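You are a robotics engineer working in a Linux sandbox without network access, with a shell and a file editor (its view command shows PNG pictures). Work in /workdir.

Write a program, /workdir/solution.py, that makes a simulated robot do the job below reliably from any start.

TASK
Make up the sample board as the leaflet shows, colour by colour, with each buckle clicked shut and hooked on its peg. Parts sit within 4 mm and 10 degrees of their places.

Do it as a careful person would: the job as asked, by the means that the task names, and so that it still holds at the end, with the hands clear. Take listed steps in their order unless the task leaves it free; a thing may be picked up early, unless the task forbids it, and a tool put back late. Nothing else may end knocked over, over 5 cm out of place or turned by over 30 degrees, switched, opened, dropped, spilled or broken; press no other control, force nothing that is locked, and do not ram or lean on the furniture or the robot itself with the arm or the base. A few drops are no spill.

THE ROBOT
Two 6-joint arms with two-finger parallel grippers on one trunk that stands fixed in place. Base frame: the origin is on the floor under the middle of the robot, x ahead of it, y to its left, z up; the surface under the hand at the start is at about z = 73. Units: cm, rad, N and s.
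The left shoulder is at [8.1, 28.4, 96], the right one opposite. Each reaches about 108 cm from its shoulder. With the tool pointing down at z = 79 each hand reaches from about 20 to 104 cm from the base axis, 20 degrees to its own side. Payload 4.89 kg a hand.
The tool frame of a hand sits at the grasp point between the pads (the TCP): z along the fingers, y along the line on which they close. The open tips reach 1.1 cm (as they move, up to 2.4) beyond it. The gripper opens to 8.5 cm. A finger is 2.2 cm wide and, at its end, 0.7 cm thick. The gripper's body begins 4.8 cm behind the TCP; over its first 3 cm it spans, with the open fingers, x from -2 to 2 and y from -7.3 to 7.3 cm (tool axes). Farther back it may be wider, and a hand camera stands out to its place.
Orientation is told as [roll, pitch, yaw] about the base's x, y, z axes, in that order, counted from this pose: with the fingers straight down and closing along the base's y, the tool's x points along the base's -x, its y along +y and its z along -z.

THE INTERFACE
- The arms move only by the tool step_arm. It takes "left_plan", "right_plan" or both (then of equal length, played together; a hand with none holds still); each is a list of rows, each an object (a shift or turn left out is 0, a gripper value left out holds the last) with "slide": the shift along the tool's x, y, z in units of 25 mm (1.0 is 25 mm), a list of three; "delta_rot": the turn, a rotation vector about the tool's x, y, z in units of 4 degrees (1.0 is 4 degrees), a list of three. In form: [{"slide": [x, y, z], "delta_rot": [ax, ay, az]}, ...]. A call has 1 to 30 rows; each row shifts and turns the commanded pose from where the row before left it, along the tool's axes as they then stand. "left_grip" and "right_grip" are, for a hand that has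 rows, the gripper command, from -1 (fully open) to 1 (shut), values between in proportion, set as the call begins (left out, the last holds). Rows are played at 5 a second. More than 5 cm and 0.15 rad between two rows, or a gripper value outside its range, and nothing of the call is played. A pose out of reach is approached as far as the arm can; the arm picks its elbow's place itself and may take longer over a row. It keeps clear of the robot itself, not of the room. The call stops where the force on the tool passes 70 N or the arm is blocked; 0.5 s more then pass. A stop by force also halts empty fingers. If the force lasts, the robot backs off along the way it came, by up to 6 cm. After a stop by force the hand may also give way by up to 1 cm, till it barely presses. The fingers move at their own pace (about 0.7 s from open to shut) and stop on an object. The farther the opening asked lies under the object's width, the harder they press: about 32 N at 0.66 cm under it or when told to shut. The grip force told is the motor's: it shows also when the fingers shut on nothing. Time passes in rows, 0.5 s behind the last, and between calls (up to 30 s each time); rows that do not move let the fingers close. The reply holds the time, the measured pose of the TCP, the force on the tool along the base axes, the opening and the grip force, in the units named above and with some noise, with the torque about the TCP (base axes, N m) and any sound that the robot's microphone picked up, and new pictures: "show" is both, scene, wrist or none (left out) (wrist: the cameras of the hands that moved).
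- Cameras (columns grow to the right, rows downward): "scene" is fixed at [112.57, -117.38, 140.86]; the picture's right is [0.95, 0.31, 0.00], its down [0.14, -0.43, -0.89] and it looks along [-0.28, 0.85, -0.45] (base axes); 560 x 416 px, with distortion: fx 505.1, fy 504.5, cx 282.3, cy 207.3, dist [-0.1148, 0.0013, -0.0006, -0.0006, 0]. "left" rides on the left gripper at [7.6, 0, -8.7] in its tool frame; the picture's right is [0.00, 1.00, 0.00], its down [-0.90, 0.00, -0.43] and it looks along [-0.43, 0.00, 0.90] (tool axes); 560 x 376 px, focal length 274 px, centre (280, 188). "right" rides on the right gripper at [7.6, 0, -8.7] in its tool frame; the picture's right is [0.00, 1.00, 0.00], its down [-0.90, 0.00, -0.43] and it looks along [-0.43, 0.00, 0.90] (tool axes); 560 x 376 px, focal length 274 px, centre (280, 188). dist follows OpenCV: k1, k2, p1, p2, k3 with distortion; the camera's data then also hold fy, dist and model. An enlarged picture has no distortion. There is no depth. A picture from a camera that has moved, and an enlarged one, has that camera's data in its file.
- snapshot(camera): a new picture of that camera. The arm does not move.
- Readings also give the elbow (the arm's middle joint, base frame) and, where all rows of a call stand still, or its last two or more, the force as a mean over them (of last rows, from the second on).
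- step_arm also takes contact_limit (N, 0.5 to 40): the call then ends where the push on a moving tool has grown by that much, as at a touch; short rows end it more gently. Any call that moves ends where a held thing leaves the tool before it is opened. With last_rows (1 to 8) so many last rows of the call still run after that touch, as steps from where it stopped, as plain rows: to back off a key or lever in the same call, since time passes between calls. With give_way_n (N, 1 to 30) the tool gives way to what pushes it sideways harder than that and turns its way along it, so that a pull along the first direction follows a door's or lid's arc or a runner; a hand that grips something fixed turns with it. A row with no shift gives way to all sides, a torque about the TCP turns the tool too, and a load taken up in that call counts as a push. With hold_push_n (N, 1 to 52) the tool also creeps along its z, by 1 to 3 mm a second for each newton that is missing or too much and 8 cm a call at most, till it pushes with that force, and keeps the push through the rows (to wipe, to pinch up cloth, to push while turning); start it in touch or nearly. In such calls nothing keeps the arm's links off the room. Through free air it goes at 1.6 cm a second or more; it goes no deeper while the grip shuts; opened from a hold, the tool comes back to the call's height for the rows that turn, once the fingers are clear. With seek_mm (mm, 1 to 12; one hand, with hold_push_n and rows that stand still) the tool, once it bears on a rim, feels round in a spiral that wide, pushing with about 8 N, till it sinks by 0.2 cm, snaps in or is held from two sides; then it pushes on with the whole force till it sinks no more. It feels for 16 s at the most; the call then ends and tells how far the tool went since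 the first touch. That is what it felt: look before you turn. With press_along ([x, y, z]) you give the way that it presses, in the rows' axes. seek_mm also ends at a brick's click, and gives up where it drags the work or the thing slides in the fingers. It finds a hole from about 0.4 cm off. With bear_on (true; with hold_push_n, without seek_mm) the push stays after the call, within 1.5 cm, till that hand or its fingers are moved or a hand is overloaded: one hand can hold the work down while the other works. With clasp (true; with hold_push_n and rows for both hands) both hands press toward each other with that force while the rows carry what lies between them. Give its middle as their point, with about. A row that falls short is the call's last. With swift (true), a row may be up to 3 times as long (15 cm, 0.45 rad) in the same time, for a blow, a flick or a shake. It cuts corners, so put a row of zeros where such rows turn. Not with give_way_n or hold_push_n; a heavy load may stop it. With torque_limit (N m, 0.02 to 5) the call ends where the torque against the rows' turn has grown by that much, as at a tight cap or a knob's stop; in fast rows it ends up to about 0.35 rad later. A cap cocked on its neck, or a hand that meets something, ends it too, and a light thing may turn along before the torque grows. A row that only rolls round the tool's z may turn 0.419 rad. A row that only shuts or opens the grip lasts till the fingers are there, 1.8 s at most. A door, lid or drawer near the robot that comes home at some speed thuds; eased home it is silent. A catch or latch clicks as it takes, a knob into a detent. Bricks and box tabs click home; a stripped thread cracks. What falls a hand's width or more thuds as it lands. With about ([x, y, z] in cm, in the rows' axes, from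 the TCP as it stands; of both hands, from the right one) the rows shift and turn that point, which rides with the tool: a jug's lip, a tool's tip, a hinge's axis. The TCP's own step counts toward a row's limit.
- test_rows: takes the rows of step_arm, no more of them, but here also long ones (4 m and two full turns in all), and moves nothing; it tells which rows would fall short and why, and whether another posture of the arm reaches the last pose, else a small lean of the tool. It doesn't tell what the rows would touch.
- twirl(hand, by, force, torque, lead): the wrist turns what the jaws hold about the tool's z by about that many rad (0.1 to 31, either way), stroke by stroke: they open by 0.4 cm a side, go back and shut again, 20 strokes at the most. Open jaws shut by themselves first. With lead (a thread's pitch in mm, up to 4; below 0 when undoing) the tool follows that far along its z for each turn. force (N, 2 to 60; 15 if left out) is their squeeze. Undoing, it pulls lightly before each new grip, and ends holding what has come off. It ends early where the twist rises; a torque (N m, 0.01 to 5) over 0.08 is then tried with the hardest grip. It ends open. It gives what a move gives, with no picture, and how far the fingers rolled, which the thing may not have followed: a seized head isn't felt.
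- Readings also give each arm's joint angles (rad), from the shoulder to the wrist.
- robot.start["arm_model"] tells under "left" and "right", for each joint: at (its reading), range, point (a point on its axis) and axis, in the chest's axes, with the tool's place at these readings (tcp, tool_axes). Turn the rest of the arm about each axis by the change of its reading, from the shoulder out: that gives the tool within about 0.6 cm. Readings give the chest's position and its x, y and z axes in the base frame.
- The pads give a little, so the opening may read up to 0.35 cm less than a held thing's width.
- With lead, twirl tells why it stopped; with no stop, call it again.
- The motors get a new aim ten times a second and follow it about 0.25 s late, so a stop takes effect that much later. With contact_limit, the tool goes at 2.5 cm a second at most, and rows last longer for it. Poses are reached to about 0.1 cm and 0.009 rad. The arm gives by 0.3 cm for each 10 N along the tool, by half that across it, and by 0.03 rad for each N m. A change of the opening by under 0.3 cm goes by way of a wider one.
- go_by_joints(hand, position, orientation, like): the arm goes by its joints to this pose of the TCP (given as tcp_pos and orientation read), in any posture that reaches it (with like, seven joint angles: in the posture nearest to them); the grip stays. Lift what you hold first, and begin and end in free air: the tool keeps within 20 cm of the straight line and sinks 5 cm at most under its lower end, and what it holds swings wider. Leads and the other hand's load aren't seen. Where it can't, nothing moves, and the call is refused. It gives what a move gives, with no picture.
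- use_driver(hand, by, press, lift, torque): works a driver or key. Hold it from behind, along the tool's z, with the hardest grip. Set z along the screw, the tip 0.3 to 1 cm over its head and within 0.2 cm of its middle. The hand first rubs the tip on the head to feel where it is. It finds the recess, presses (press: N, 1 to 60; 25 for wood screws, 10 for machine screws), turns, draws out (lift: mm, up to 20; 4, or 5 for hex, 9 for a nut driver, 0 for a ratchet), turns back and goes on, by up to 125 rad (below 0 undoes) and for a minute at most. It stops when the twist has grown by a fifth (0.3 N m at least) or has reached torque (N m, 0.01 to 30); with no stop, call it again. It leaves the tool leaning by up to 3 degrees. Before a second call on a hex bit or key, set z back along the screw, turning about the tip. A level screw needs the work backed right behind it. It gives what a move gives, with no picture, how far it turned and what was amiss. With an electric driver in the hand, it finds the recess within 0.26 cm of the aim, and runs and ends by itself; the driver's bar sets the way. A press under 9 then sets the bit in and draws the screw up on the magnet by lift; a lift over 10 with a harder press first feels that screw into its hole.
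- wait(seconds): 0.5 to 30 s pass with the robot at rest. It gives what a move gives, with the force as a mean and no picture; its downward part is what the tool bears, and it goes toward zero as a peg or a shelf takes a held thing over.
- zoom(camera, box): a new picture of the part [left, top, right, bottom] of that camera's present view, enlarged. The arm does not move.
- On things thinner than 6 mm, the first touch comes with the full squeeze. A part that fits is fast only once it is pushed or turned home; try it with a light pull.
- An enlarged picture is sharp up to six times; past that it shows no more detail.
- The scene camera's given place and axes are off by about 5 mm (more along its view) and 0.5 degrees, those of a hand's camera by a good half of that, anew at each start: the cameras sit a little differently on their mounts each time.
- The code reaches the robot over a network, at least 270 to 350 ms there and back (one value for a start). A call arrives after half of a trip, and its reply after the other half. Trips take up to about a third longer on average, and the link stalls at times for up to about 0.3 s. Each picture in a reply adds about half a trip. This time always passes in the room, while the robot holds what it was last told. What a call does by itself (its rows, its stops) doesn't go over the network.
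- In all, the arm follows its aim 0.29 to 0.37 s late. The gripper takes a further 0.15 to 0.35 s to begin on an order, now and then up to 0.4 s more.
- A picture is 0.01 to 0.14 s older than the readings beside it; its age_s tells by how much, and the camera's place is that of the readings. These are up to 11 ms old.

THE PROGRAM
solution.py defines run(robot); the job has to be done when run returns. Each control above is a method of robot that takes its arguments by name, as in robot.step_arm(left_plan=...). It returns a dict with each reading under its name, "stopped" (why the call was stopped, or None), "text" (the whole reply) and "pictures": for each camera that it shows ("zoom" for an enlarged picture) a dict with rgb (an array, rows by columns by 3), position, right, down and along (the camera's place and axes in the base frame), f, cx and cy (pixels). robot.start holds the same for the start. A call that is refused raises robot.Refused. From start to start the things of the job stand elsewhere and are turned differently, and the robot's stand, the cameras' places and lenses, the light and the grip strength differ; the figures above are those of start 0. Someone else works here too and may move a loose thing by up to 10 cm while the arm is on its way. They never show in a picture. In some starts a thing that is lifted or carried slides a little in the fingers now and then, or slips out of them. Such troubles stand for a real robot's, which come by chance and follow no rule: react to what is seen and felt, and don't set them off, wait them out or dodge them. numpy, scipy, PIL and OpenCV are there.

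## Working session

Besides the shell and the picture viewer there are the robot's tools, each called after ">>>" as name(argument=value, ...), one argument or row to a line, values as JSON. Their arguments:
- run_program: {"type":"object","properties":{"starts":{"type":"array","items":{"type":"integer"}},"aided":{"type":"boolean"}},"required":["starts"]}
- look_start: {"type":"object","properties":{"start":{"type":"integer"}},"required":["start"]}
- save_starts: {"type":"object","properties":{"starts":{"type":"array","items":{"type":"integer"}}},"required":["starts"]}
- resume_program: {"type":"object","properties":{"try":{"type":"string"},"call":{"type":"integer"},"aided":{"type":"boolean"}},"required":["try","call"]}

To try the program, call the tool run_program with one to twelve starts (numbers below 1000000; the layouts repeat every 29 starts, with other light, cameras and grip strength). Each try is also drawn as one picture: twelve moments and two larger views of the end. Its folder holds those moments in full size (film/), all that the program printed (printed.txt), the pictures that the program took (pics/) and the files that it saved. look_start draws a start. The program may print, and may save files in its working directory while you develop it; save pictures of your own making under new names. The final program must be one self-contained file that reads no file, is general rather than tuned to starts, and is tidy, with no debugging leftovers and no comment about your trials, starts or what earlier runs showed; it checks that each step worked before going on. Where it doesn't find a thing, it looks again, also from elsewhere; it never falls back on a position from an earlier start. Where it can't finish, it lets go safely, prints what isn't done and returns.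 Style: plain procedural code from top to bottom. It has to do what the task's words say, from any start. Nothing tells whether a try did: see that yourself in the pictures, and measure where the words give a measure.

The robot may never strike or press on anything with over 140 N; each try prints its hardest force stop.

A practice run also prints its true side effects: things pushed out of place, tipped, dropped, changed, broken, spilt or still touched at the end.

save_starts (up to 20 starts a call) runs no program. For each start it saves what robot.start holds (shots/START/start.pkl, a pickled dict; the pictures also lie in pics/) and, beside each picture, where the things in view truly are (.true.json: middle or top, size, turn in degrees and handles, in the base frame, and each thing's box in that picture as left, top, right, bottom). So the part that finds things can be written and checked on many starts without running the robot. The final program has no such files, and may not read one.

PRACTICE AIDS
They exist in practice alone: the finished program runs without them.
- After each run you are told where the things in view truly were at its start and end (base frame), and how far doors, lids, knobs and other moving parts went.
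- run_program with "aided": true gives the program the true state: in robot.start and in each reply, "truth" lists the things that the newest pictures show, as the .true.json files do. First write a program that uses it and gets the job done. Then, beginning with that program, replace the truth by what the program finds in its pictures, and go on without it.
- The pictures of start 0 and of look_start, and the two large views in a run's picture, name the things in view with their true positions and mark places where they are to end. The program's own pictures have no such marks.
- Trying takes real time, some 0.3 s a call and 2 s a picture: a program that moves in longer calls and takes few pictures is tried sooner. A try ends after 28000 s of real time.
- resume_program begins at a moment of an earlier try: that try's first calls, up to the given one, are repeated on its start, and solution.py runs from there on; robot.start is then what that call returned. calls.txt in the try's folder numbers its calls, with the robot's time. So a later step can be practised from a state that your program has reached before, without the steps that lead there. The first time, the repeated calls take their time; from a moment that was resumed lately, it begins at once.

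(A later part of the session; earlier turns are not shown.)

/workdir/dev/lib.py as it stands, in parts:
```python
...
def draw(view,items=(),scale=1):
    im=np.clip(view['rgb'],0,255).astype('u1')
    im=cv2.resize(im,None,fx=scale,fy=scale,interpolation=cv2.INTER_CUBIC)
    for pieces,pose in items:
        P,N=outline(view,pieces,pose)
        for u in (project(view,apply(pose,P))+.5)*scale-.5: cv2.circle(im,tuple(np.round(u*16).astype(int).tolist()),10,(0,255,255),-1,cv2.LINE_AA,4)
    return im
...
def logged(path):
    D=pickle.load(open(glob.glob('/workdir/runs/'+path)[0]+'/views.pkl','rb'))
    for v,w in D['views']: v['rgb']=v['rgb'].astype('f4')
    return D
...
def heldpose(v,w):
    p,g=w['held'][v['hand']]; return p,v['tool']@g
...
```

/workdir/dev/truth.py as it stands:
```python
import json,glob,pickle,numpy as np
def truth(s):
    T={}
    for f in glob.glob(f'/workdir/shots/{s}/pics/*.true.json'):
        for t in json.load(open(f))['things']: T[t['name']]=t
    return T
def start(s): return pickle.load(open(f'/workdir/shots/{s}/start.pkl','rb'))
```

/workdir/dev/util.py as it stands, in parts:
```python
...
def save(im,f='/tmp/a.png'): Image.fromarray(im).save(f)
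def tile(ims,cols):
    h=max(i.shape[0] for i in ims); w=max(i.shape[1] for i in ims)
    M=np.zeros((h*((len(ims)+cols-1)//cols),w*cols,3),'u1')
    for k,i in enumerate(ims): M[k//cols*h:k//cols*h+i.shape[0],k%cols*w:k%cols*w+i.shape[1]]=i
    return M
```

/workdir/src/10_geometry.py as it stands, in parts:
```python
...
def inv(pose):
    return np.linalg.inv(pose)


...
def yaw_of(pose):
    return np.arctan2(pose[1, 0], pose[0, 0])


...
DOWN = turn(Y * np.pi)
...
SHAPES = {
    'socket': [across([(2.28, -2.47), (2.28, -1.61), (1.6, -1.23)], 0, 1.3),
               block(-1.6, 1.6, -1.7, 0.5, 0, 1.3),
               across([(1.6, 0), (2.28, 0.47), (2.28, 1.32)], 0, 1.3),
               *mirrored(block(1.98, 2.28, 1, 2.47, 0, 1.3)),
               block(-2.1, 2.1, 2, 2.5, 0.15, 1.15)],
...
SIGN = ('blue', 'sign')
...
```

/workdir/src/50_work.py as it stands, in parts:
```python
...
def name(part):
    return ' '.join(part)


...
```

```bash
cd /workdir && grep -v "settle\| touch\|  fingers 4\| board \[0.[6-9]" runs/016_start3/log.txt | cut -c1-150
```

```text
  10.6 c4 v0 leaflet [79.09 67.54] 0.83
  32.9 c16 v4 cal left 0.039 [74.53 48.44] 6.78
  38.6 c19 v5 scan ['yellow clip', 'red socket', 'green socket']
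  48.3 c22 v6 scan ['black clip']
  53.6 c25 v7 confirm black clip [0.75] err [0.02 0.05 0.05] yaw -0 tilt 90/0
  58.8 c28 v8 scan ['red toggle']
  64.7 c31 v9 scan ['black toggle', 'yellow toggle', 'red clip', 'green clip', 'green toggle', 'black socket']
  72.6 c34 v10 confirm black socket [0.84, 0.48, 0.54] err [-0.07 -0.02  0.05] yaw 0 tilt 90/0
  78.6 c37 v11 confirm black toggle [0.89] err [ 0.   -0.02  0.  ] yaw 0 tilt 0/0
  84.3 c40 v12 scan ['blue sign', 'yellow socket']
  84.3 c40 v12 PLAN ('yellow socket', 'left', 'cost 0.0 lean 0', False, False) 0.1s
  93.9 c45 v13  part yellow socket [0.91, 0.52, 0.57] moved [-0.05 -0.02] err [ 0.01 -0.03  0.05] yaw -0 tilt 90/0
 109.8 c54 v15  grip 0.86 0.93 slid [ 0.   -0.01  0.02] [0.  0.2 0.1] err [-0.06  0.04  0.  ] yaw 0 tilt 90/0
 119.4 c58 v15  fit_in True [ 0.06 -0.01 -0.01] [1.  0.1 0.8]
 125.8 c63 v16  part yellow socket [0.83] moved [-0.06 -0.02] err [-0.06 -0.01  0.06] yaw -0 tilt 90/0
 125.8 c63 v16 SEATED yellow socket [-0.   -0.02] -0.1
 125.8 c63 v16 PLAN ('black socket', 'left', 'cost 0.7 lean 50', False, False) 0.1s
 134.7 c68 v17  part black socket [0.91] moved [-0.03 -0.03] err [-0.1  -0.05  0.05] yaw -0 tilt 90/0
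 154.5 c78 v19  grip 0.86 0.92 slid [ 0.01 -0.01  0.05] [ 0.1  0.1 -0.2] err [ 0.01  0.06 -0.03] yaw -0 tilt 90/0
 161.2 c80 v19  fit_in True [ 0.05 -0.02 -0.02] [-0.2  0.2  0.1]
 167.5 c85 v20  part black socket [0.75] moved [-0.03  0.02] err [-0.04 -0.04  0.06] yaw 0 tilt 90/0
 167.5 c85 v20 SEATED black socket [0.03 0.01] 0.6
 167.5 c85 v20 PLAN ('red socket', 'left', 'cost 1.1 lean 35', array([87.03, 33.03]), False) 0.7s
 179.3 c90 v21  part red socket [0.91, 0.5, 0.54] moved [-0.1  -0.03] err [-0.04 -0.04  0.05] yaw 0 tilt 90/0
 189.1 c94 v21   fingers 5.0 39.6 [ 0.2  0.6 -0.8]
 195.9 c98 v22  grip 0.85 0.88 slid [ 0.03 -0.02  0.04] [ 0.1  0.1 -0. ] err [-0.04  0.01 -0.07] yaw 0 tilt 90/0
 205.2 c102 v22 PLAN ('red socket', 'left', 'cost 0.2 lean 0', False, False) 0.1s
 214.5 c107 v23  part red socket [0.91, 0.45, 0.56] moved [-0.02 -0.01] err [-0.03 -0.06  0.05] yaw 0 tilt 90/0
 230.9 c116 v25  grip 0.84 0.93 slid [ 0.01 -0.    0.03] [-0.   0.2  0.1] err [-0.06  0.03 -0.01] yaw -0 tilt 90/0
 239.0 c119 v25  fit_in True [ 0.04 -0.   -0.03] [-0.2 -0.5  1.1]
 245.5 c124 v26  part red socket [0.81] moved [-0.03  0.02] err [-0.01  0.05  0.06] yaw -0 tilt 90/0
 245.5 c124 v26 SEATED red socket [0.01 0.02] -0.1
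 245.5 c124 v26 PLAN ('green socket', 'left', 'cost 0.4 lean 10', array([87.03, 33.03]), False) 1.1s
 255.3 c129 v27  part green socket [0.92, 0.49, 0.51] moved [-0.07 -0.04] err [ 0.02 -0.03  0.05] yaw -0 tilt 90/0
 263.4 c132 v27   fingers 5.0 39.9 [-0.3 -0.2  0.6]
 270.2 c136 v28  grip 0.91 0.89 slid [-0.01 -0.04  0.03] [0. 0. 0.] err [-0.03 -0.07  0.01] yaw 0 tilt 90/0
 279.3 c140 v28 PLAN ('green socket', 'left', 'cost 0.2 lean 0', False, False) 0.0s
 287.8 c145 v29  part green socket [0.91, 0.46, 0.55] moved [ 0.   -0.02] err [-0.01 -0.02  0.05] yaw -0 tilt 90/0
 305.2 c155 v31  grip 0.85 0.93 slid [ 0.01 -0.    0.03] [ 0.   0.2 -0. ] err [-0.02  0.05 -0.  ] yaw -0 tilt 90/0
 313.3 c158 v31  fit_in True [ 0.04  0.03 -0.02] [ 0.  -0.3  0.5]
 319.6 c163 v32  part green socket [0.74] moved [-0.03  0.02] err [-0.01  0.04  0.06] yaw -0 tilt 90/0
 319.6 c163 v32 SEATED green socket [0.01 0.05] 0.2
 319.6 c163 v32 PLAN ('green clip', 'left', 'cost 0.5 lean 0', False, False) 0.4s
 328.4 c168 v33  part green clip [0.77] moved [-0.09  0.02] err [-0.   -0.04  0.05] yaw -0 tilt 90/0
 343.7 c175 v34  board [1.0] [ 0.03 -0.01] 0.08
 345.3 c177 v35  grip 0.72 0.7 slid [0.05 0.02 0.03] [-0.  -0.   0.2] err [-0.06  0.04 -0.04] yaw 1 tilt 90/0
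 358.7 c183 v35   !  heard: snap [array([ 0.2, -4.9,  0. ])]
 361.4 c183 v35  fit_in True [0.02 0.07 0.14] [ 0.2 -4.9  0. ]
 368.9 c188 v36  part green clip [0.85] moved [-0.03 -0.05] err [-0.06  0.04 -0.04] yaw 0 tilt 90/0
 368.9 c188 v36 SEATED green clip [-0.02  0.03] -0.4
 368.9 c188 v36 PLAN ('red clip', 'left', 'cost 0.5 lean 0', False, False) 0.2s
 379.5 c193 v37  part red clip [0.86] moved [-0.09 -0.02] err [-0.    0.02  0.05] yaw -0 tilt 90/0
 396.4 c203 v39  grip 0.64 0.69 slid [-0.01 -0.01  0.02] [0.  0.2 0.1] err [-0.05 -0.05  0.02] yaw -0 tilt 90/0
 410.8 c208 v39  fit_in True [0.08 0.26 0.18] [-0.6 -3.9 -0.6]
 417.1 c213 v40  part red clip [0.81] moved [ 0.05 -0.36] err [0.04 0.06 0.06] yaw 1 tilt 90/0
 417.1 c213 v40 UNSEATED red clip [ 0.09 -0.1 ] 0.5
 417.1 c213 v40 PINCH red left y -1.47 lean 0
 431.9 c221 v41   !  heard: snap [array([-0.5, -0.8,  2.3])]
 439.3 c222 v41   fingers 7.77 16.0 [-1.1 -0.5  2.5]
 445.8 c227 v42  part red clip [0.63] moved [-0.05  0.13] err [-0.03 -0.02 -0.04] yaw -0 tilt 90/0
 445.8 c227 v42 SEATED red clip [0.06 0.03] -0.0
 445.8 c227 v42 PLAN ('yellow clip', 'left', 'cost 0.6 lean 0', False, False) 0.1s
 454.3 c232 v43  part yellow clip [0.83] moved [-0.04 -0.04] err [0.01 0.01 0.05] yaw -0 tilt 90/0
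 470.4 c241 v45  grip 0.7 0.69 slid [ 0.03 -0.01  0.02] [ 0.  -0.1 -0.1] err [ 0.02 -0.03 -0.06] yaw 0 tilt 90/0
 482.1 c246 v45   !  heard: snap [array([ 1.1, -3.4, -0.9])]
 484.9 c246 v45  fit_in True [-0.05  0.12  0.16] [ 1.1 -3.4 -0.9]
 491.7 c251 v46  part yellow clip [0.85] moved [ 0.02 -0.04] err [-0.02  0.07 -0.04] yaw -0 tilt 90/0
 491.7 c251 v46 SEATED yellow clip [-0.03  0.08] -0.2
 491.7 c251 v46 PLAN ('black clip', 'left', 'cost 1.2 lean 20', False, False) 0.1s
 499.8 c256 v47  part black clip [0.73] moved [-0.02  0.03] err [0.01 0.08 0.05] yaw -0 tilt 90/0
 515.4 c265 v49  grip 0.88 0.91 slid [ 0.01 -0.01  0.02] [ 0.   0.1 -0.1] err [ 0.01 -0.04  0.01] yaw 0 tilt 90/0
 530.1 c270 v49  fit_in True [0.09 0.09 0.11] [ 0.7 -3.5  0. ]
 536.5 c275 v50  part black clip [0.66] moved [-0.09  0.25] err [-0.06  0.42  0.06] yaw 1 tilt 90/0
 536.5 c275 v50 UNSEATED black clip [0.03 0.34] 1.1
 536.5 c275 v50 PINCH black left y -1.25 lean 0
 551.9 c283 v51   !  heard: snap [array([-1.9, -3.4,  3.4])]
 556.1 c284 v51   fingers 7.72 15.9 [-1.4 -3.5  3.4]
 562.9 c289 v52  part black clip [0.79] moved [ 0.07 -0.24] err [0.03 0.03 0.06] yaw -1 tilt 90/0
 562.9 c289 v52 SEATED black clip [0.07 0.1 ] -0.7
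 567.9 c292 v53 confirm red toggle [0.98] err [ 0.12  0.01 -0.  ] yaw 0 tilt 0/0
 581.3 c298 v55 confirm yellow toggle [0.97, 0.98] err [ 0.07  0.08 -0.  ] yaw 0 tilt 0/0
 611.1 c312 v59 confirm green toggle [0.94, 0.94, 0.96, 0.94] err [-0.12 -0.01 -0.  ] yaw -0 tilt 0/0
 611.1 c312 v59 PLAN ('red toggle', 'left', 'cost 0.3 lean 0', False, False) 1.5s
 625.8 c318 v60  part red toggle [0.98] moved [-0.12 -0.01] err [-0.   -0.01 -0.  ] yaw 0 tilt 0/0
 634.4 c322 v60   fingers 1.89 39.9 [-0.1 -1.1  0.6]
 644.1 c328 v62  grip 0.88 0.98 slid [ 0.07 -0.    0.03] [0. 0. 0.] err [0.01 0.11 0.01] yaw 7 tilt 1/0
 657.6 c335 v62   lower 0.65
 659.2 c336 v62  fit_in False [-0.01 -0.06  1.53] [-0.1 -0.5 -0.1]
 665.5 c342 v64  grip 0.94 1.0 slid [-0.04 -0.    0.07] [ 0.  -1.2 -0. ] err [ 0.03  0.08 -0.07] yaw 7 tilt 1/1
 677.7 c348 v64   lower 0.58
 679.3 c349 v64  fit_in False [-0.04 -0.04  1.54] [-0.3  0.   1.1]
 685.6 c355 v66  grip 1.0 0.98 slid [-0. -0.  0.] [ 0. -0.  0.] err [ 0.04  0.06 -0.01] yaw 7 tilt 0/0
 691.6 c357 v66   lower 0.58
 693.1 c358 v66  fit_in False [-0.11 -0.07  1.54] [ 0.4 -0.1 -0.1]
 699.5 c364 v68  grip 0.98 1.0 slid [-0. -0.  0.] [ 0. -0.  0.] err [-0.02  0.13 -0.1 ] yaw 7 tilt 0/0
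 706.3 c366 v68  fit_in True [-0.03  0.05 -0.07] [0.2 0.4 0.5]
 715.4 c372 v69 confirm red toggle [0.95] err [-0.02  0.12  0.01] yaw 1 tilt 0/0
 715.4 c372 v69 SEATED red toggle [-0.03  0.08] -6.2
 715.4 c372 v69 PLAN ('black toggle', 'left', 'cost 0.3 lean 0', False, False) 1.0s
 727.5 c377 v70  part black toggle [0.92] moved [-0.05 -0.01] err [-0.05 -0.04  0.  ] yaw 0 tilt 0/0
 734.8 c380 v70   fingers 1.88 40.4 [-0.7  0.5  0.3]
 746.1 c386 v72  grip 0.98 0.96 slid [-0.01 -0.01  0.01] [ 0. -0. -0.] err [ 0.03  0.05 -0.02] yaw -1 tilt 0/0
 754.4 c389 v72  fit_in True [-0.    0.02 -0.01] [-0.2 -0.1  0.3]
 763.4 c395 v73 confirm black toggle [0.95] err [0.01 0.04 0.01] yaw 0 tilt 0/0
 763.4 c395 v73 SEATED black toggle [-0.    0.06] -0.1
 763.4 c395 v73 PLAN ('yellow toggle', 'left', 'cost 0.3 lean 0', False, False) 0.7s
 773.7 c400 v74  part yellow toggle [0.95] moved [-0.04 -0.08] err [ 0.03 -0.01 -0.  ] yaw 0 tilt 0/0
 782.5 c404 v74   fingers 1.84 40.6 [-0.4  0.   0.9]
 791.5 c410 v76  grip 0.53 0.61 slid [-0. -0. -0.] [ 0. -0. -0.] err [ 0.04 -0.07 -0.02] yaw 0 tilt 0/0
 798.2 c412 v76  fit_in True [-0.01 -0.1   0.01] [-0.5  0.7  0.7]
 813.6 c419 v77 confirm yellow toggle [0.98] err [-0.03  0.05  0.01] yaw 1 tilt 0/0
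 813.6 c419 v77 SEATED yellow toggle [-0.    0.04] 0.5
 813.6 c419 v77 PLAN ('green toggle', 'left', 'cost 0.6 lean 10', False, False) 0.3s
 823.4 c424 v78  part green toggle [0.93] moved [ 0.15 -0.01] err [ 0.03 -0.03 -0.  ] yaw -0 tilt 0/0
 833.8 c429 v78   fingers 1.88 40.0 [0.2 0.5 0.9]
 843.7 c435 v80  grip 1.0 0.96 slid [-0.05 -0.01 -0.01] [ 0.  -0.1  0. ] err [ 0.01 -0.03  0.11] yaw -14 tilt 1/0
 853.3 c439 v80  fit_in True [-0.02  0.02  0.06] [ 0.7 -0.8  0.1]
 863.1 c445 v81 confirm green toggle [0.96] err [0.04 0.1  0.01] yaw 1 tilt 0/0
 863.1 c445 v81 UNSEATED green toggle [0.01 0.15] 14.5
 863.1 c445 v81 PLAN ('green toggle', 'left', 'cost 0.5 lean 0', False, False) 0.3s
 870.4 c450 v82  part green toggle [0.99] moved [ 0.01 -0.11] err [ 0.05 -0.01  0.01] yaw 1 tilt 0/0
 877.7 c453 v82   fingers 1.84 39.8 [0.2 0.5 0. ]
 884.7 c459 v84  grip 0.98 0.93 slid [ 0.   -0.01  0.01] [ 0. -0. -0.] err [-0.01  0.02  0.02] yaw 1 tilt 1/0
 891.3 c461 v84  fit_in True [-0.03 -0.03  0.02] [ 0.4 -0.4  0.7]
 900.8 c467 v85 confirm green toggle [0.93] err [-0.    0.07  0.01] yaw 0 tilt 0/0
 900.8 c467 v85 SEATED green toggle [-0.04  0.05] -0.9
 911.6 c471 v86 confirm blue sign [0.57] err [ 0.06  0.05 -0.  ] yaw -0 tilt 0/0
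 911.6 c471 v86 PLAN ('blue sign', 'left', 'cost 0.0 lean 0', False, False) 0.0s
 921.1 c476 v87  part blue sign [0.65] moved [ 0.02 -0.08] err [ 0.08 -0.03 -0.  ] yaw 0 tilt 0/0
 928.5 c479 v87   fingers 0.39 35.9 [-0.2 -0.4  0.4]
 930.9 c481 v87   ! stopped in row 12 (left hand): the held thing left the tool; the commanded pose is now the measured one [array([ 0.5, -0.5,  0.5])
 934.0 c481 v87 TROUBLE follow stopped in row 12 (left hand): the held thing left the tool; the commanded pose is now the measured one
 939.4 c485 v88 scan ['blue sign']
 946.3 c488 v89 confirm blue sign [0.74] err [-0.39  0.26  0.5 ] yaw -0 tilt 0/0
 946.3 c488 v89 PLAN ('blue sign', 'left', 'cost 0.0 lean 0', False, False) 0.0s
 955.8 c493 v90  part blue sign [0.65] moved [ 0.27 -0.38] err [-0.13 -0.1   0.5 ] yaw -0 tilt 0/0
 964.6 c497 v90   fingers 0.4 35.3 [ 0.4 -0.2 -0.6]
 972.4 c503 v92  grip 0.61 0.72 slid [-0.   -0.03 -0.  ] [-0.1 -0.  -0.2] err [-0.13 -0.03  0.54] yaw 0 tilt 0/0
 979.0 c506 v92   lower 1.53
 981.8 c508 v92   lower inf
 981.8 c508 v92  fit_in False [-0.11 -0.01  1.56] [-0.5 -0.4 -0.1]
 988.1 c514 v94  grip 0.78 0.92 slid [-0.16 -0.    0.58] [ 0.1 -0.4  0.2] err [-0.04 -0.03 -0.07] yaw -0 tilt 0/0
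 999.9 c519 v94  fit_in True [ 0.01  0.01 -0.07] [ 0.  -0.1  3.1]
1006.5 c524 v95  part blue sign [0.82] moved [-0.04  0.03] err [-0.09 -0.02  0.01] yaw 1 tilt 0/1
1006.5 c524 v95 SEATED blue sign [-0.03  0.05] 0.8
1010.6 c527 v96 INSPECT [0.77, 0.84, 0.64, 0.78, 0.81, 0.82, 0.65, 0.8, 0.72, 0.9, 0.97, 0.68, 0.0] ['blue sign']
1017.1 c530 v97 confirm blue sign [0.82] err [-0.11 -0.01  0.01] yaw 0 tilt 0/1
1023.3 c533 v98 INSPECT [0.76, 0.87, 0.72, 0.76, 0.79, 0.79, 0.69, 0.93, 0.76, 0.94, 0.89, 0.8, 0.0] ['blue sign']
1029.9 c536 v99 confirm blue sign [0.76] err [-0.06  0.02  0.01] yaw 0 tilt 0/1
1036.1 c539 v100 INSPECT [0.74, 0.81, 0.7, 0.75, 0.82, 0.77, 0.66, 0.83, 0.79, 0.96, 0.92, 0.8, 0.0] ['blue sign']
1042.5 c542 v101 confirm blue sign [0.78] err [-0.08 -0.01  0.01] yaw 0 tilt 0/1
1047.8 c543 v101 END 
red socket [ 0.01 -0.09 -0.06] yaw 1 tilt 90 
yellow socket [-0.04 -0.04  0.04] yaw 0 tilt 90 
green socket [-0.01 -0.09  0.04] yaw 0 tilt 90 
black socket [ 0.05  0.05 -0.06] yaw 0 tilt 90 
red clip [ 0.08 -0.11 -0.06] yaw 1 tilt 90 
yellow clip [-0.07 -0.05  0.04] yaw 0 tilt 90 
green clip [-0.04 -0.11  0.04] yaw 0 tilt 90 
black clip [ 0.01  0.04 -0.06] yaw 0 tilt 90 
red toggle [-0.09 -0.16 -0.01] yaw -7 tilt 0 
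yellow toggle [-0.05 -0.12 -0.01] yaw 0 tilt 0 
green toggle [-0.1  -0.06 -0.01] yaw -1 tilt 0 
black toggle [-0.06 -0.02 -0.01] yaw 0 tilt 0 
blue sign [-0.01 -0.05 -0.01] yaw 0 tilt 0
```

View /workdir/runs/016_start3/film.png

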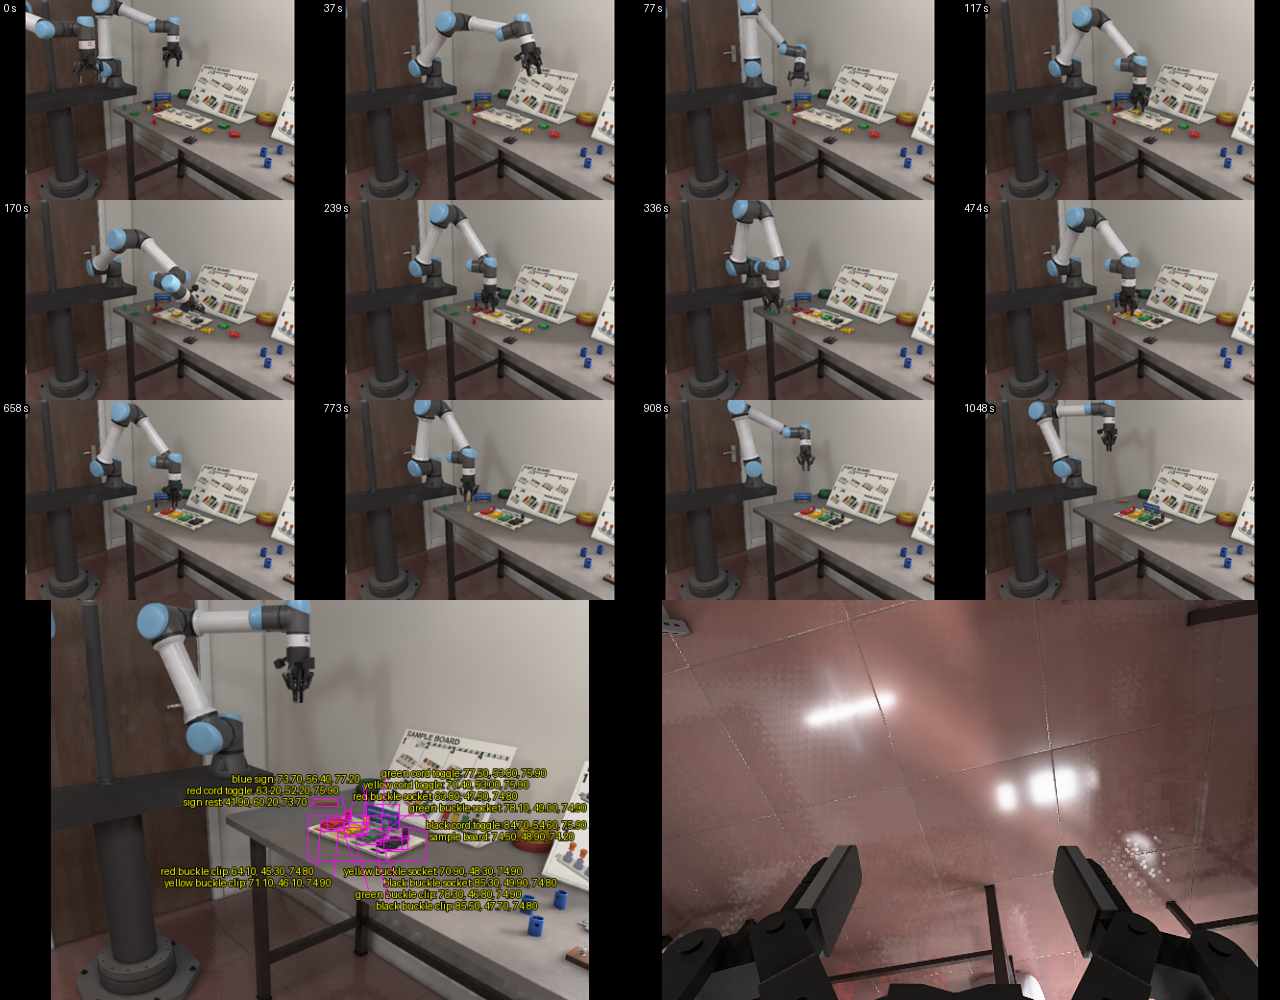

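```bash
cd /workdir && sed -n '478,484p' runs/016_start3/calls.txt | cut -c1-200; cat > /tmp/t.py <<'E'
import sys; sys.path.insert(0,'/workdir/dev')
from lib import *
D=logged('016_start3'); ims=[]
for i in (86,87,88,89,90,92,94,95,96):
    v,w=D['views'][i]; w2=D['views'][i+1][1]
    if w['held']['left']: P=heldpose(v,w)[1]
    else: P=w2['parts'].get(SIGN,w['parts'].get(SIGN))
    print(i,v['tool'][:3,3],P[:3,3],np.degrees(yaw_of(P)).round())
    ims.append(draw(v,[(SHAPES['sign'],P)]))
save(tile(ims,3))
for i in (62,72,76,80,84):
    v,w=D['views'][i]; p,P=heldpose(v,w); g=w['held']['left'][1]; print(name(p),'heading',np.degrees(yaw_of(inv(g)@DOWN)).round(1))
D=logged('015_start0')
for i in (69,75,79,95,99):
    v,w=D['views'][i]; p,P=heldpose(v,w); g=w['held'][v['hand']][1]; print(name(p),'heading',np.degrees(yaw_of(inv(g)@DOWN)).round(1))
E
OMP_NUM_THREADS=1 python3 /tmp/t.py
```

```text
478 927.0 s step_arm
479 928.5 s step_arm
480 930.9 s step_arm
481 934.0 s step_arm
482 935.9 s step_arm
483 938.3 s step_arm
484 939.4 s step_arm
86 [35.41 64.22 97.7 ] [41.957 60.252 73.5  ] 59.0
87 [41.97 60.2  83.72] [41.957 60.252 73.5  ] 59.0
88 [69.75 58.75 96.53] [56.717 60.151 73.5  ] 34.0
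89 [52.36 66.55 97.71] [56.308 60.562 73.5  ] 34.0
90 [56.22 60.5  83.69] [56.308 60.562 73.5  ] 34.0
92 [73.85 56.5  84.49] [73.765 56.508 78.74 ] 6.0
94 [73.73 56.4  84.46] [73.604 56.35  78.711] 6.0
95 [73.62 56.44 84.8 ] [73.608 56.419 74.21 ] 7.0
96 [74.45 48.78 96.82] [73.681 56.455 74.21 ] 7.0
red toggle heading 90.0
black toggle heading 90.0
yellow toggle heading 90.0
green toggle heading -90.0
green toggle heading 75.0
red toggle heading 105.0
red toggle heading 90.0
yellow toggle heading 90.0
yellow toggle heading 90.0
green toggle heading 60.0
```

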